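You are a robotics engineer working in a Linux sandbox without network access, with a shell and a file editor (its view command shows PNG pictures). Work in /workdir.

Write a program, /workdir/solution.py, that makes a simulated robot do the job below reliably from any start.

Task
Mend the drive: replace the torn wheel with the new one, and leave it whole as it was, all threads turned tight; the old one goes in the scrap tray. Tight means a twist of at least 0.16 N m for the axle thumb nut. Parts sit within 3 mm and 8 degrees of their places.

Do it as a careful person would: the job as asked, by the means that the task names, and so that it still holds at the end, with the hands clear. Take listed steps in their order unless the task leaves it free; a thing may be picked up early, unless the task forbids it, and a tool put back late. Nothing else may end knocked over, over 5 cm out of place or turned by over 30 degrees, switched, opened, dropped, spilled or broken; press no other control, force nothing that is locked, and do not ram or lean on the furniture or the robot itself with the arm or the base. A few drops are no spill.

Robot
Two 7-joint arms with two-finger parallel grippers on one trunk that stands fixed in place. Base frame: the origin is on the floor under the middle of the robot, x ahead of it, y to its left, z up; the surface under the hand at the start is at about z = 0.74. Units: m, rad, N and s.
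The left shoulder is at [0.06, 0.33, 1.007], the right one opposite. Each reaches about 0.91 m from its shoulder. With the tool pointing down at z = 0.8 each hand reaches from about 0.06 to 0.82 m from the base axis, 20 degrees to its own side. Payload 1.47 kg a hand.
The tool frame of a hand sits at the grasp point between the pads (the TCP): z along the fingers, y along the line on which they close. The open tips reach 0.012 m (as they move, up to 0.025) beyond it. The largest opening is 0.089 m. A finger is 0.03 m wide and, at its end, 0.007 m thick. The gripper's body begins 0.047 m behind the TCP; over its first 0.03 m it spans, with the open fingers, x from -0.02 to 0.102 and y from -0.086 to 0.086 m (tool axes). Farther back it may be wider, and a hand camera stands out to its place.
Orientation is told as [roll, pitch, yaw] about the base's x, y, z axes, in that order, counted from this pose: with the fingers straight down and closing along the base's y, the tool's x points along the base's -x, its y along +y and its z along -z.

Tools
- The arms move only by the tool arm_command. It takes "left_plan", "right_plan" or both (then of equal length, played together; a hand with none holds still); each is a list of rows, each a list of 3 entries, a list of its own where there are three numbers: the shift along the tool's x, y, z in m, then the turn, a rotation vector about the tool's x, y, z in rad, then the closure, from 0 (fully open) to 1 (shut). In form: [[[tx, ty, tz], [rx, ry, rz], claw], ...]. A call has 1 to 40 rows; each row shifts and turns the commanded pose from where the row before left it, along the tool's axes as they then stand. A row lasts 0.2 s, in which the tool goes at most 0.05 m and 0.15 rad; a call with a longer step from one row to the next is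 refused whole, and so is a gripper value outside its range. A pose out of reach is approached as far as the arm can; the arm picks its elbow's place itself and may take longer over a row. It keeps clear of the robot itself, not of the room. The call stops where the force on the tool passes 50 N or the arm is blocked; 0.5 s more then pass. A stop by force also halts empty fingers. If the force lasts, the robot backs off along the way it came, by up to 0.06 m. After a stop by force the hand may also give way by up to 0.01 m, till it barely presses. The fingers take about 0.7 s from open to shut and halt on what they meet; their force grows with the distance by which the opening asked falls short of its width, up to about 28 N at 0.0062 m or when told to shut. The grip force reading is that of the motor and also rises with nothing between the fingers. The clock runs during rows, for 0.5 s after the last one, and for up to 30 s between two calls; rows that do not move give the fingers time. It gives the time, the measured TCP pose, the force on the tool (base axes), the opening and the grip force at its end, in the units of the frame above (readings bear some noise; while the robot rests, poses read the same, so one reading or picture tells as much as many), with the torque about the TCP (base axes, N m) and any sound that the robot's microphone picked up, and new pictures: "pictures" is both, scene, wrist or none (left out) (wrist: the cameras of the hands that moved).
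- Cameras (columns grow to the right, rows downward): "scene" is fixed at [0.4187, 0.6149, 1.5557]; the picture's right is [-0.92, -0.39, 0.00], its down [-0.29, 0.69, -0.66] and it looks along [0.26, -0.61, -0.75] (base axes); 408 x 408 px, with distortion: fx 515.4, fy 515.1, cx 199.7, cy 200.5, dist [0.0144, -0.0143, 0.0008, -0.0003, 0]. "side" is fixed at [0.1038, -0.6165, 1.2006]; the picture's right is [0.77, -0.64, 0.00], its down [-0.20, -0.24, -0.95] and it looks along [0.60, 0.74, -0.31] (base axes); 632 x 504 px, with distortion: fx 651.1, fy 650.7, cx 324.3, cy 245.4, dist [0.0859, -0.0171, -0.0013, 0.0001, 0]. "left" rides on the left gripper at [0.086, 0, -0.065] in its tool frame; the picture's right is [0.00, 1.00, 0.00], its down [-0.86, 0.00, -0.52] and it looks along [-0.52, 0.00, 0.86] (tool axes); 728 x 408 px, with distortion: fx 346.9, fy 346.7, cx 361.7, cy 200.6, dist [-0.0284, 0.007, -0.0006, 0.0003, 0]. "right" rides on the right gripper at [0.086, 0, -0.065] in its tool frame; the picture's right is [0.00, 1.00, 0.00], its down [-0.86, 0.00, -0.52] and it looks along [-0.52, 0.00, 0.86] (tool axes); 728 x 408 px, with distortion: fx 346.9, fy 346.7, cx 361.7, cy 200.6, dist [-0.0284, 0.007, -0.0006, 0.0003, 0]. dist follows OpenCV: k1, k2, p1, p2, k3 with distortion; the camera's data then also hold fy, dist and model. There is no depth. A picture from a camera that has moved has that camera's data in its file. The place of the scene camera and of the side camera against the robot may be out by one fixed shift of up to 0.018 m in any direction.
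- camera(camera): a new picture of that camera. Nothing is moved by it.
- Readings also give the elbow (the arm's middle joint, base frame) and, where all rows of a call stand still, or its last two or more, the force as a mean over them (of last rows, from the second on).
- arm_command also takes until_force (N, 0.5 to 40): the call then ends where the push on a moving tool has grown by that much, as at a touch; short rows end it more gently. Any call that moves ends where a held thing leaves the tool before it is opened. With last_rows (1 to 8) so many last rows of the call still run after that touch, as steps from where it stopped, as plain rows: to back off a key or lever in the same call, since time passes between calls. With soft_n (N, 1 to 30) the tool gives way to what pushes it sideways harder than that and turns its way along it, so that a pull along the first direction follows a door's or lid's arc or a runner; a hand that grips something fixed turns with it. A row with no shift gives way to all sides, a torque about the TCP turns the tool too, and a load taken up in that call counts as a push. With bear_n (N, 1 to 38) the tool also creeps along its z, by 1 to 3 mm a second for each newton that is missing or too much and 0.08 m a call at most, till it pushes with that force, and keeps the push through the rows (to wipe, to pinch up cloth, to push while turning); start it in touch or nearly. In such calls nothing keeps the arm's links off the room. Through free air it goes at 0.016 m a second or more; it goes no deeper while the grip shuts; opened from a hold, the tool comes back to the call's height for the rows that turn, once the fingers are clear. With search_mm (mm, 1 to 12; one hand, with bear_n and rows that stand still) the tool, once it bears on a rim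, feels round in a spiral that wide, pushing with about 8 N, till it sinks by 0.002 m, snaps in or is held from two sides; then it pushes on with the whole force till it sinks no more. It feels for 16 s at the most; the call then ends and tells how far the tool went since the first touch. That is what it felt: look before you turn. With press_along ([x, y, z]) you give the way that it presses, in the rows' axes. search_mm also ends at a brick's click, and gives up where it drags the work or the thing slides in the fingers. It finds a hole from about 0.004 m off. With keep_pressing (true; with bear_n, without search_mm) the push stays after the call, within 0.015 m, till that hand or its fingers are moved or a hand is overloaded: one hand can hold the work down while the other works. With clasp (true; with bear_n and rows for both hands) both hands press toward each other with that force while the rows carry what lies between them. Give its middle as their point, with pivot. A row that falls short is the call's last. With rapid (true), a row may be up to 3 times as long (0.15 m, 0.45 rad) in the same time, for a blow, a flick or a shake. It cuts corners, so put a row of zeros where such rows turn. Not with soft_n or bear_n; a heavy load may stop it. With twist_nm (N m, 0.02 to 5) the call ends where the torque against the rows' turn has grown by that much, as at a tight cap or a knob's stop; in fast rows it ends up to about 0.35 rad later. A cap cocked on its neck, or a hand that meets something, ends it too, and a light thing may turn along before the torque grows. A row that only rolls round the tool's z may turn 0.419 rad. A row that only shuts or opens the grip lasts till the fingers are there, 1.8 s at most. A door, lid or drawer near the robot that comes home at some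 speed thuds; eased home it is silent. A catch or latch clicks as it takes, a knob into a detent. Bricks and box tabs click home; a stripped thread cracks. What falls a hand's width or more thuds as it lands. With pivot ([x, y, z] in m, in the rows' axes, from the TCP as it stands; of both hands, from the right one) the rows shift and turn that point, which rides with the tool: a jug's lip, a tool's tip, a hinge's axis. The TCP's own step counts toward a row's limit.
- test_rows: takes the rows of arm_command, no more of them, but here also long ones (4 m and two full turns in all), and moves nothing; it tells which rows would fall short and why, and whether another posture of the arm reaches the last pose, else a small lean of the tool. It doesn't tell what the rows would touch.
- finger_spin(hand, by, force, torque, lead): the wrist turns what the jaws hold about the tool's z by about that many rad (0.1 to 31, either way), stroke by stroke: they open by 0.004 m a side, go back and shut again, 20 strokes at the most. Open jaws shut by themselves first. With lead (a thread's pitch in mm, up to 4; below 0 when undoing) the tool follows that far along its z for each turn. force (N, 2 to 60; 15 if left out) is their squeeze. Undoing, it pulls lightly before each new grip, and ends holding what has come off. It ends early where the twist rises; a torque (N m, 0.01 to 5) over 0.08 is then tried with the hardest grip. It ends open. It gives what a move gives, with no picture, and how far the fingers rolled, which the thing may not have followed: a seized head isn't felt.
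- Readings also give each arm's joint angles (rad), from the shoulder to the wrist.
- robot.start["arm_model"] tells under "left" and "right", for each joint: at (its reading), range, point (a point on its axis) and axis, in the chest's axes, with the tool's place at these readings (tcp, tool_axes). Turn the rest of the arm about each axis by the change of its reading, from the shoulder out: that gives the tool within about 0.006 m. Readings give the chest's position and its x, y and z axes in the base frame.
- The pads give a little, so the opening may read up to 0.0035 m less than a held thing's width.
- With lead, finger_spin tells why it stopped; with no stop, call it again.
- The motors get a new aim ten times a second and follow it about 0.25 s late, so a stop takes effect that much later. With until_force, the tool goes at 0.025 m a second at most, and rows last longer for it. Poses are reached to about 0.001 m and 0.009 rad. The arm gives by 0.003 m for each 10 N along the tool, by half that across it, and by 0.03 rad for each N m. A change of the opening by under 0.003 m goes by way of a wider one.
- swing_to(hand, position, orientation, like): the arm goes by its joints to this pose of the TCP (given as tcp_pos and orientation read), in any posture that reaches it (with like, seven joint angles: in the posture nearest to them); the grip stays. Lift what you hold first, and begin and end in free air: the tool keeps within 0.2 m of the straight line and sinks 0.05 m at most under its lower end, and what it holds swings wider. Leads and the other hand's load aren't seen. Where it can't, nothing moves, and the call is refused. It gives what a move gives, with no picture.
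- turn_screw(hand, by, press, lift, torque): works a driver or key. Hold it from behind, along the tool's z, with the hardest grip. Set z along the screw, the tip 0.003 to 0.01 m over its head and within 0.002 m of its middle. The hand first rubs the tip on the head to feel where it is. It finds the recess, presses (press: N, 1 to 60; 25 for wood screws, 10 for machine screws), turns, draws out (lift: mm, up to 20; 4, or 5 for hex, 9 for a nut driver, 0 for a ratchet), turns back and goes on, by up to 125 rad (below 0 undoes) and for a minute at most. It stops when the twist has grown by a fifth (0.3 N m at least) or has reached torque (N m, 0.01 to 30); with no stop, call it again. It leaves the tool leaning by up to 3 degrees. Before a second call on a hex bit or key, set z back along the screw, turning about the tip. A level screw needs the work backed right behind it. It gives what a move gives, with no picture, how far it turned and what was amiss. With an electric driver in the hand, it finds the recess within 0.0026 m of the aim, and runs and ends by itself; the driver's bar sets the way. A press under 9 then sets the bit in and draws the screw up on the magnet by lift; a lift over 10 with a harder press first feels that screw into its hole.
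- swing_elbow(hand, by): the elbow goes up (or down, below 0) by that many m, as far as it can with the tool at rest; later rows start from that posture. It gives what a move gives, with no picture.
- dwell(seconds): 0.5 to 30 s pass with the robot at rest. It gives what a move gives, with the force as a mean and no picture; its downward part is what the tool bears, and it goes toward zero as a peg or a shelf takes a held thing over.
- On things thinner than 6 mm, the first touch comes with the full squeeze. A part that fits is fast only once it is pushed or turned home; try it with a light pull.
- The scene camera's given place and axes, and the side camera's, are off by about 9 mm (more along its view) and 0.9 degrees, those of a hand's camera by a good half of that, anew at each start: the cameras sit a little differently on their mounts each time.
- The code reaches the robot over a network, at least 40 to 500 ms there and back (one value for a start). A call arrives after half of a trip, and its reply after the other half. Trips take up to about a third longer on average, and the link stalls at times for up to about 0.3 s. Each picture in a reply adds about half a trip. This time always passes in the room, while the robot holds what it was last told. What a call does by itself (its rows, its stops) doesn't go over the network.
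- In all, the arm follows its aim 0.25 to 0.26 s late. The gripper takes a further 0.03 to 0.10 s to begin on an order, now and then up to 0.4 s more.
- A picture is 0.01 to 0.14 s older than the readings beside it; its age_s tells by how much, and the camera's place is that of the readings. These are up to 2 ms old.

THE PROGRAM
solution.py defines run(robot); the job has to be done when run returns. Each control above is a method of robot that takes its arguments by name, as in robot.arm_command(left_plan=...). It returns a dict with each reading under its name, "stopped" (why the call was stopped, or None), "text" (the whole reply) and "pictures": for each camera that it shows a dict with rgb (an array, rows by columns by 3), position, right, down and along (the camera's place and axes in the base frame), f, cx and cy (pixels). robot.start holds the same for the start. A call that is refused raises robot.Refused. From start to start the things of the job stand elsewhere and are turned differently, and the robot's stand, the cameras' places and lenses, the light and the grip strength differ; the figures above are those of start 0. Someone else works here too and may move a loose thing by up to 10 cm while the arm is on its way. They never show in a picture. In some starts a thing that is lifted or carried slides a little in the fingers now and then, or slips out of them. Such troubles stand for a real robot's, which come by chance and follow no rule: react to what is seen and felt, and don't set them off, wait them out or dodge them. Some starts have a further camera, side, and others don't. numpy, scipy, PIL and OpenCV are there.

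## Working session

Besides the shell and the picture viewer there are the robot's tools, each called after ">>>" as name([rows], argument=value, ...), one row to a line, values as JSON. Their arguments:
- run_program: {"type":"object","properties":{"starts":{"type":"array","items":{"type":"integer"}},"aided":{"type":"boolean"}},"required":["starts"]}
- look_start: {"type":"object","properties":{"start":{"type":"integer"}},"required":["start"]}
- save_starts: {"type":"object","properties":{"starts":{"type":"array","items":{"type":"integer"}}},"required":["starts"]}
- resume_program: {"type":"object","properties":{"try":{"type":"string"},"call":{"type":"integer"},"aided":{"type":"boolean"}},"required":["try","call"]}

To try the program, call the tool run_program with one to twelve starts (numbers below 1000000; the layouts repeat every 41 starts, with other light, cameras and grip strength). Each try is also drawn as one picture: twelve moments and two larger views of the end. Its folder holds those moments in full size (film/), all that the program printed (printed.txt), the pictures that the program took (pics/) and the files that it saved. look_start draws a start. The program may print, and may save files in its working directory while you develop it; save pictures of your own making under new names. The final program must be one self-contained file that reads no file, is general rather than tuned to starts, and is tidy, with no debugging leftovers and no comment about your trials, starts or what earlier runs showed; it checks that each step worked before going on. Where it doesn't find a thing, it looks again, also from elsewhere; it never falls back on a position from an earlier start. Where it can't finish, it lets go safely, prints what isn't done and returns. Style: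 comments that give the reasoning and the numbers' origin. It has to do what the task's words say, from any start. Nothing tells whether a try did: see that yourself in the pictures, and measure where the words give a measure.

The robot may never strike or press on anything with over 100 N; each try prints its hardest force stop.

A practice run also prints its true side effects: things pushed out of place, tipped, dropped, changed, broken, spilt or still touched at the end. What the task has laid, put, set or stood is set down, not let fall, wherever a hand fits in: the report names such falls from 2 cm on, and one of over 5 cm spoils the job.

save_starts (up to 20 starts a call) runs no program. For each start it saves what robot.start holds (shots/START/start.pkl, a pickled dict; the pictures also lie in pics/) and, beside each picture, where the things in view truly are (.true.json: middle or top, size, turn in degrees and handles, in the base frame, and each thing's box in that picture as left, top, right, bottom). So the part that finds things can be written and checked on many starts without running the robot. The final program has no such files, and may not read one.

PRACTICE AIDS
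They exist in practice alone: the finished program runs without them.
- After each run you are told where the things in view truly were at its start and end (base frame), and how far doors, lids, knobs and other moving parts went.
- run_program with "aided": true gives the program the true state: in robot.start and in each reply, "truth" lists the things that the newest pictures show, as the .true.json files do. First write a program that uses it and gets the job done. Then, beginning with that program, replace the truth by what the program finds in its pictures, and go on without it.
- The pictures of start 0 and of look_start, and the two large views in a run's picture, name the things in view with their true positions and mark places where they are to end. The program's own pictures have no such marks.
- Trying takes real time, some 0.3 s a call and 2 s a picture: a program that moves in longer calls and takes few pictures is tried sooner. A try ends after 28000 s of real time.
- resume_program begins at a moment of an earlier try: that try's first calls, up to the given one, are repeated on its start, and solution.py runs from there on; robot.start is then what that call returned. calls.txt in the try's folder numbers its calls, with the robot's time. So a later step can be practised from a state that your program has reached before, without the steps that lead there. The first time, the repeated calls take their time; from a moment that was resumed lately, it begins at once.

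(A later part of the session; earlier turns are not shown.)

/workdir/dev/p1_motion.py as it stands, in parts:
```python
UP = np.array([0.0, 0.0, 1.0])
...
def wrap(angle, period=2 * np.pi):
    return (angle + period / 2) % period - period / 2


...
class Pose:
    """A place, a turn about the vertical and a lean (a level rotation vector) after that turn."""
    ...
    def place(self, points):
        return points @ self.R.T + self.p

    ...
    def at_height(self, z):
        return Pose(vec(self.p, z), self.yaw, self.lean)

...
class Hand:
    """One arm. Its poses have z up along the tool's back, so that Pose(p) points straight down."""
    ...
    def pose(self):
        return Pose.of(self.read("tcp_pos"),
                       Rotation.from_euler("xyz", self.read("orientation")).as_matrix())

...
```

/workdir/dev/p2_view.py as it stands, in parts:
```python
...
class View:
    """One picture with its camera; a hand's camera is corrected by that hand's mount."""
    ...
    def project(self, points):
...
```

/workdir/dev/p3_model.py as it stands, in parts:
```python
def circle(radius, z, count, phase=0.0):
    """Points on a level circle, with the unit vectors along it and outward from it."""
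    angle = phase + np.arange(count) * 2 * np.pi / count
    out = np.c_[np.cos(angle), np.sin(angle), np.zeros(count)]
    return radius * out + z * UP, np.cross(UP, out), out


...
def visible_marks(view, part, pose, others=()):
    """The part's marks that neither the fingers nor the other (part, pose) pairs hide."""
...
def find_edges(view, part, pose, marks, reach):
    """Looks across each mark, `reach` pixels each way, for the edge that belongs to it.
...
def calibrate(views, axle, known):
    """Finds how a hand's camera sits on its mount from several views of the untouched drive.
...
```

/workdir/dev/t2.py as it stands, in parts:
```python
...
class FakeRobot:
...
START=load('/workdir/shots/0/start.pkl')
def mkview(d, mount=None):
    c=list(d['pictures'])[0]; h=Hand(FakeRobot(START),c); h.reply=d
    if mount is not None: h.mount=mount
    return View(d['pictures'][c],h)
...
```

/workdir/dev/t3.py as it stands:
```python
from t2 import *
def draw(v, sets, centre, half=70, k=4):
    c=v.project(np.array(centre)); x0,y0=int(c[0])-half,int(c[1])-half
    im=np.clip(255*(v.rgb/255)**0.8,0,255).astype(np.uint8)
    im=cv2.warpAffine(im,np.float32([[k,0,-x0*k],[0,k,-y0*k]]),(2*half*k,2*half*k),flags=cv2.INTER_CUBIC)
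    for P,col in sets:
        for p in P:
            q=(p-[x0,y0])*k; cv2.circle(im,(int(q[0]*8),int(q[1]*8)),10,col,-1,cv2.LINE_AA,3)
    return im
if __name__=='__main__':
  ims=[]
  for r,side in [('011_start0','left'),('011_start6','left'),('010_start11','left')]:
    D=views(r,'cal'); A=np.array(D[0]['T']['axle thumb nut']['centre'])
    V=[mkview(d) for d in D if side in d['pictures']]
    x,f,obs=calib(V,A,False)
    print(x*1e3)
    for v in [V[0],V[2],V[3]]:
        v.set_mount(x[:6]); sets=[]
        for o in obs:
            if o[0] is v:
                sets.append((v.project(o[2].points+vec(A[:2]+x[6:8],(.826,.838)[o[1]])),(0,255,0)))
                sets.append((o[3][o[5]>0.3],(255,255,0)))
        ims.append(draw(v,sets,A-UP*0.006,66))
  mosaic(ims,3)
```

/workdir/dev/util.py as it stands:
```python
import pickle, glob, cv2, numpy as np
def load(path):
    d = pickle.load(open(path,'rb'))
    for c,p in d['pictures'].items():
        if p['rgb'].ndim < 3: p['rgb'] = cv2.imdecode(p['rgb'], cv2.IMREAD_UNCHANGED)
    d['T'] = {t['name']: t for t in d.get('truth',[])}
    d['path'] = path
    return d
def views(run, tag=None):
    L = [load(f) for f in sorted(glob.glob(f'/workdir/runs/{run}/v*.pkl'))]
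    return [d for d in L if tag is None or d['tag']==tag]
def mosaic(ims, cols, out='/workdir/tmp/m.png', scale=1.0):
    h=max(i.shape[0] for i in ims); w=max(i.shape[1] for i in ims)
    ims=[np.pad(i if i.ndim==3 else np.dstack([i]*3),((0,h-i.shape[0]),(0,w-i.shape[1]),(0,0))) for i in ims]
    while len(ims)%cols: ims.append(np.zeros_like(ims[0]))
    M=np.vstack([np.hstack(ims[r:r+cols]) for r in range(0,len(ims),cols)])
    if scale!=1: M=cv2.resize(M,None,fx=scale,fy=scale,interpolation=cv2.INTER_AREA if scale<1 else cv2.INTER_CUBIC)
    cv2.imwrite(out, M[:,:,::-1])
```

```bash
cd /workdir/dev && ls ../runs/005_start0/*.pkl ../runs/006_start0/*.pkl && cat > t11.py <<'E'
from t2 import *
from t3 import draw
M=pickle.load(open('/workdir/tmp/mounts.pkl','rb'))
ims=[]
for run,name,part,tn in [('005','nut_up',NUT,'axle thumb nut'),('005','nut_up2',NUT,'axle thumb nut'),('005','disc_grip',DISC,'clamp disc'),('005','disc_up',DISC,'clamp disc'),('005','wheel_grip',OLD_WHEEL,'torn wheel'),('005','wheel_up',OLD_WHEEL,'torn wheel'),('006','new_grip',NEW_WHEEL,'new wheel'),('006','new_up',NEW_WHEEL,'new wheel'),('006','new_over',NEW_WHEEL,'new wheel'),('006','new_in',NEW_WHEEL,'new wheel'),('006','nut_on',NUT,'axle thumb nut'),('005','nut_table',NUT,'axle thumb nut')]:
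    d=pickle.load(open(f'/workdir/runs/{run}_start0/{name}.pkl','rb'))
    last=d['last']; T={t['name']:t for t in d['reply']['truth']}
    side=min(('left','right'),key=lambda s:np.linalg.norm(np.array(last[s+'_tcp_pos'])-d['pic']['position']))
    h=Hand(FakeRobot(START),side); h.reply=last; h.mount=M['011_start0',side]
    v=View(d['pic'],h); t=T[tn]; c=np.array(t['centre'])-UP*part.height/2
    errs=[]
    for off in ([0,0,0],[.002,0,-.003],[-.002,0.001,.003],[0.003,0,-0.006]):
        g=Pose(c+off,np.radians(t['yaw']+2))
        P,sh=fit([v],part,g,[.003,.003,.004,.04,.04,.05])
        errs.append(f'{(P.p-c)*1e3} {sh:.2f}')
    print(name,side,'tcp-foot',(h.pose.p-c)*1e3,'w',h.opening,'tilt',t['tilt'],np.degrees(P.lean[:2]),'yaw %.1f'%np.degrees(wrap(P.yaw-np.radians(t['yaw']),np.pi/3)),errs)
    m=visible_marks(v,part,P); px,n,w=find_edges(v,part,P,m,2.5)
    im=np.clip(255*(v.rgb/255)**0.8,0,255).astype(np.uint8).copy()
    for p in v.project(P.place(m.points)): cv2.circle(im,(int(p[0]*8),int(p[1]*8)),12,(0,255,0),-1,cv2.LINE_AA,3)
    ims.append(im[:,110:620])
mosaic(ims,4)
E
python3 t11.py
```

```text
../runs/005_start0/axle_a.pkl
../runs/005_start0/axle_b.pkl
../runs/005_start0/axle_c.pkl
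../runs/005_start0/axle_d.pkl
../runs/005_start0/disc_grip.pkl
../runs/005_start0/disc_on.pkl
../runs/005_start0/disc_table.pkl
../runs/005_start0/disc_up.pkl
../runs/005_start0/nut_table.pkl
../runs/005_start0/nut_up.pkl
../runs/005_start0/nut_up2.pkl
../runs/005_start0/wheel_grip.pkl
../runs/005_start0/wheel_on.pkl
../runs/005_start0/wheel_touch.pkl
../runs/005_start0/wheel_up.pkl
../runs/006_start0/new_above.pkl
../runs/006_start0/new_grip.pkl
../runs/006_start0/new_in.pkl
../runs/006_start0/new_over.pkl
../runs/006_start0/new_up.pkl
../runs/006_start0/nut_on.pkl
../runs/006_start0/nut_tight.pkl
nut_up left tcp-foot [ 1.4 -0.7 28. ] w 0.032 tilt 1 [ 0.61 -0.57] yaw 2.0 ['[ 1.73 -1.19 -0.77] 0.84', '[ 1.8  -1.22 -0.83] 0.85', '[ 1.37 -1.01 -0.45] 0.82', '[ 1.96 -1.3  -0.97] 0.85']
nut_up2 left tcp-foot [ 0.3  0.3 27.6] w 0.032 tilt 0 [0.54 0.18] yaw 2.0 ['[ 1.08  0.12 -0.62] 0.90', '[ 1.18  0.27 -0.76] 0.94', '[ 1.01  0.03 -0.53] 0.90', '[ 1.27  0.39 -0.88] 0.94']
disc_grip left tcp-foot [-0.1  1.1 24.9] w 0.046 tilt 0 [-0.29  0.69] yaw 2.0 ['[0.13 0.02 0.2 ] 0.85', '[0.18 0.08 0.12] 0.85', '[0.15 0.02 0.18] 0.83', '[0.21 0.15 0.05] 0.86']
disc_up left tcp-foot [ 0.6  0.9 25.6] w 0.046 tilt 1 [-0.25  0.64] yaw 2.0 ['[0.78 0.14 0.24] 0.95', '[0.82 0.21 0.16] 0.95', '[0.74 0.09 0.3 ] 0.95', '[0.86 0.27 0.09] 0.95']
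wheel_grip left tcp-foot [ 0.   0.  47.8] w 0.0302 tilt 0 [-1.94 -2.39] yaw -1.1 ['[ 0.44 -0.33  0.36] 0.70', '[ 0.45 -0.3   0.36] 0.71', '[ 0.42 -0.31  0.38] 0.71', '[ 3.64 -1.22 -4.51] 0.35']
wheel_up left tcp-foot [ 0.1 -0.1 47.4] w 0.0302 tilt 0 [-3.75 -2.39] yaw -0.9 ['[ 0.9  -0.3   0.63] 0.76', '[ 0.86 -0.3   0.62] 0.77', '[ 0.86 -0.31  0.64] 0.76', '[ 4.15 -2.37 -5.23] 0.42']
new_grip right tcp-foot [ 0.8 -0.1 47.8] w 0.03 tilt 0 [-0.36 -0.38] yaw 0.2 ['[ 0.54  0.25 -0.06] 0.80', '[ 0.55  0.25 -0.07] 0.80', '[ 0.52  0.26 -0.05] 0.81', '[ 0.58  0.25 -0.08] 0.82']
new_up right tcp-foot [ 0.6 -0.4 47.1] w 0.03 tilt 0 [-0.28 -0.37] yaw 0.2 ['[ 0.22  0.15 -0.62] 0.80', '[ 0.24  0.15 -0.63] 0.79', '[ 0.2   0.16 -0.61] 0.80', '[ 0.24  0.14 -0.64] 0.80']
new_over right tcp-foot [ 0.7 -0.9 47.8] w 0.03 tilt 0 [-0.31 -0.12] yaw 0.2 ['[ 0.6  -0.31  0.07] 0.74', '[ 0.61 -0.35  0.06] 0.75', '[ 0.58 -0.28  0.08] 0.74', '[ 0.61 -0.33  0.05] 0.75']
new_in right tcp-foot [-0.2 -0.4 47.9] w 0.03 tilt 0 [-0.52 -0.5 ] yaw -0.2 ['[ 0.31  0.17 -0.2 ] 0.77', '[ 0.32  0.15 -0.22] 0.80', '[ 0.3   0.19 -0.18] 0.78', '[ 0.34  0.14 -0.24] 0.79']
nut_on left tcp-foot [ 0.1  0.4 27.9] w 0.0319 tilt 0 [ 1.1  -0.03] yaw 2.0 ['[ 0.94  0.73 -1.04] 0.95', '[ 0.99  0.77 -1.09] 0.93', '[ 0.88  0.66 -0.97] 0.95', '[ 1.06  0.86 -1.18] 0.93']
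nut_table left tcp-foot [ 2.3  1.5 79.9] w 0.0445 tilt 0 [ 0.08 -0.38] yaw 2.0 ['[ 1.37  0.26 -1.22] 0.97', '[ 1.48  0.37 -1.4 ] 0.97', '[ 1.28  0.19 -1.08] 0.98', '[ 1.55  0.38 -1.47] 0.96']
```

View /workdir/tmp/m.png

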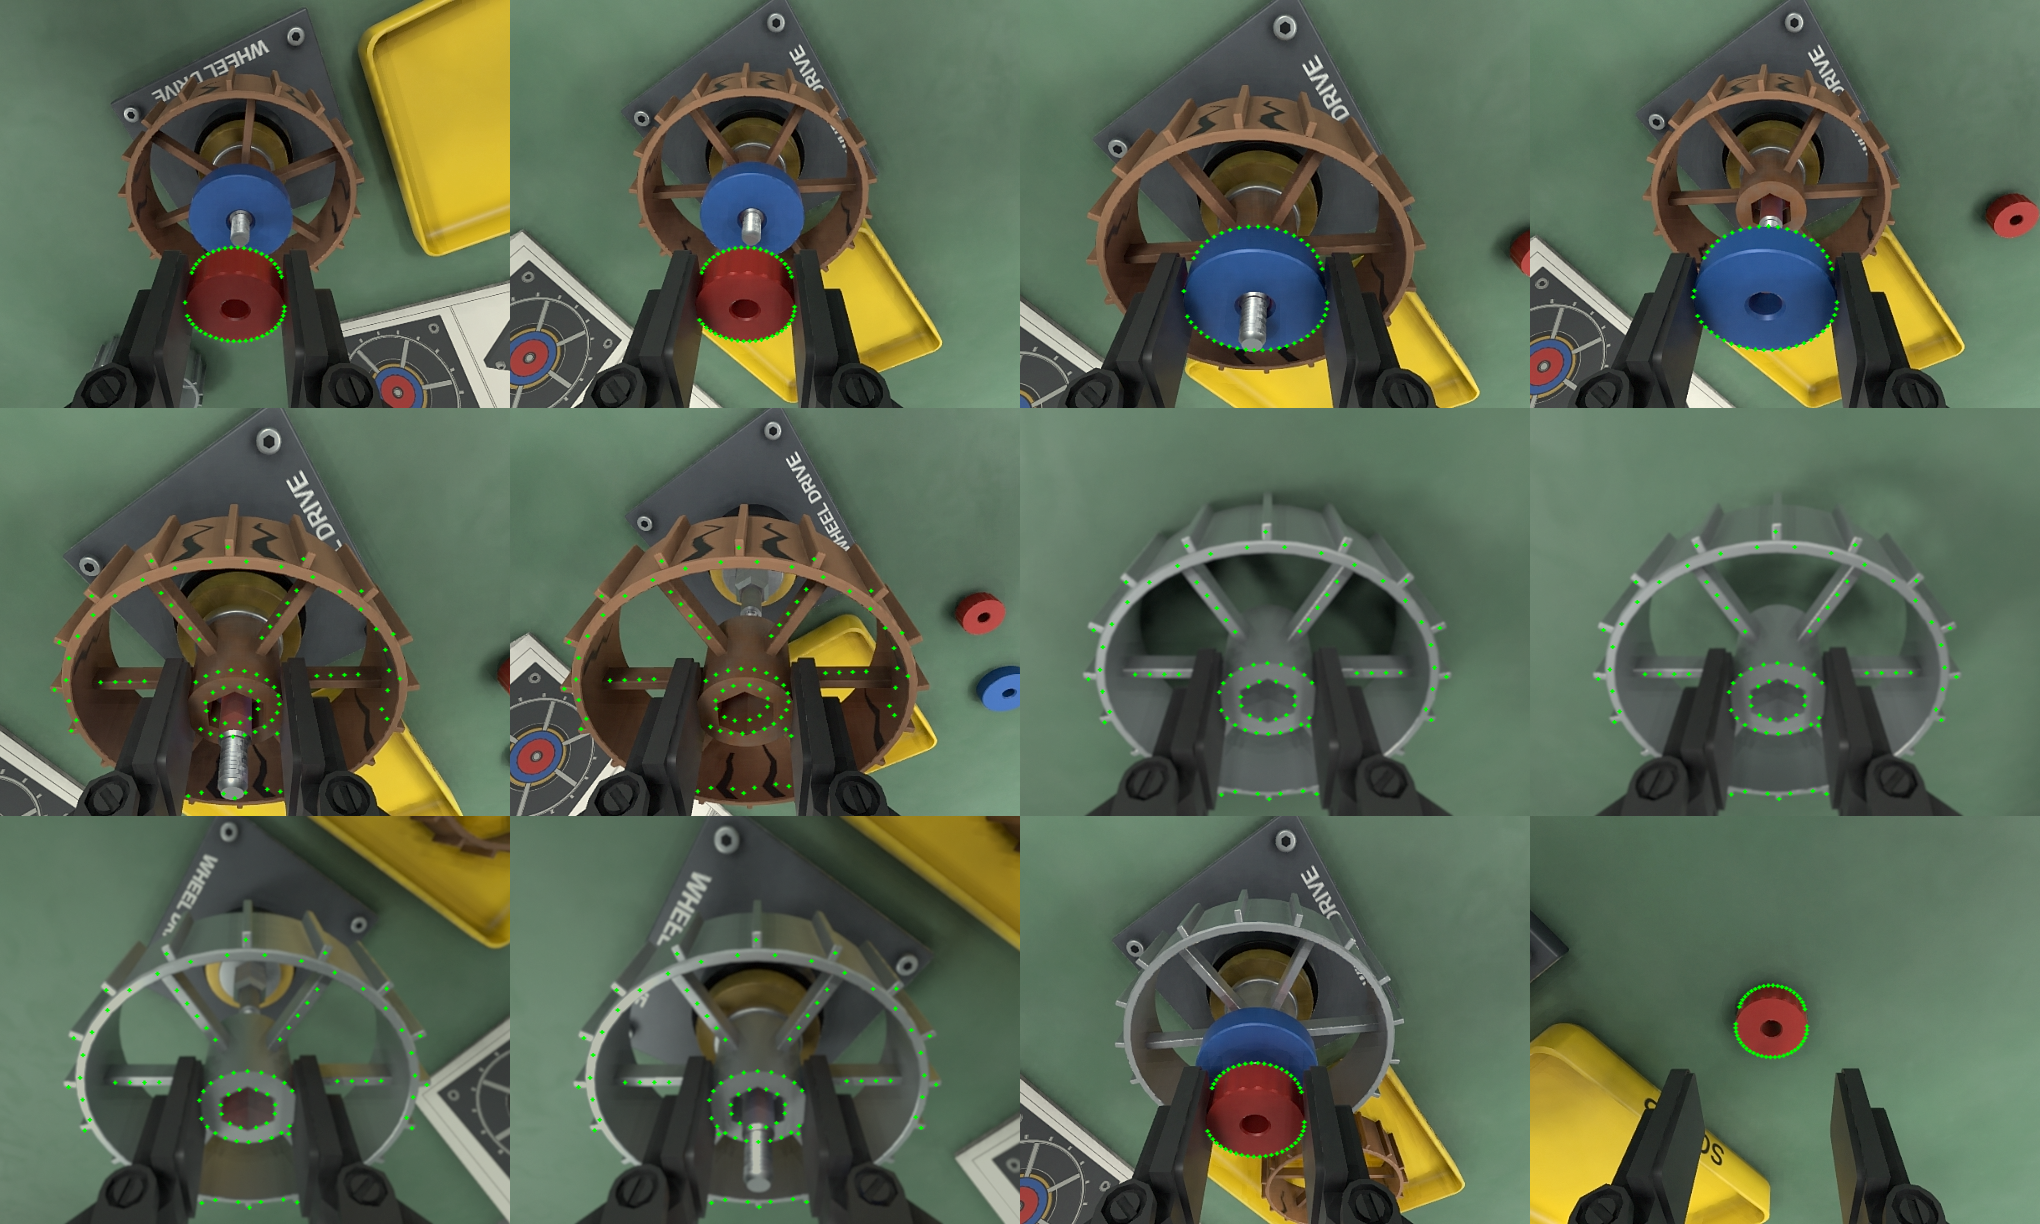

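```bash
cd /workdir/dev && cat > t12.py <<'E'
from t2 import *
RUNS=['010_start11']+['011_start%d'%i for i in [0,1,6,9,14,17,20]]
rows={0:[],1:[]}
for r in RUNS:
    D=views(r,'cal'); A=np.array(D[0]['T']['axle thumb nut']['centre'])
    for side in ('left','right'):
        V=[mkview(d) for d in D if side in d['pictures']]
        m,a,sh=calibrate(V,Pose(A,0.3),False)
        st=[(DISC,a.at_height(.826)),(NUT,a.at_height(.838))]
        for i,(part,pose) in enumerate(st):
            J=[];y=[];W=[]
            for v in V:
                mk=visible_marks(v,part,pose,st[i+1:]); px,n,w=find_edges(v,part,pose,mk,3)
                f=lambda P: np.sum((v.project(pose.place(P))-px)*n,1)
                g=f(mk.points); top=(mk.points[:,2]>0.008)[:,None]
                J.append(np.stack([(f(mk.points+d*1e-4)-g)/0.1 for d in (mk.across, UP*top, UP*~top)],1)); y.append(-g); W.append(w)
            J,y,W=map(np.concatenate,(J,y,W)); W=W/(1+(y/0.8)**2)
            rows[i].append(np.linalg.solve((J.T*W)@J+0.01*np.eye(3),(J.T*W)@y))
for i in rows: print(['disc','nut'][i],'radius,top,waist mm',np.median(rows[i],0),np.std(rows[i],0))
E
python3 t12.py
```

```text
disc radius,top,waist mm [ 0.07 -0.13  0.45] [0.02 0.14 0.11]
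nut radius,top,waist mm [-0.09  0.16  0.21] [0.02 0.07 0.11]
```

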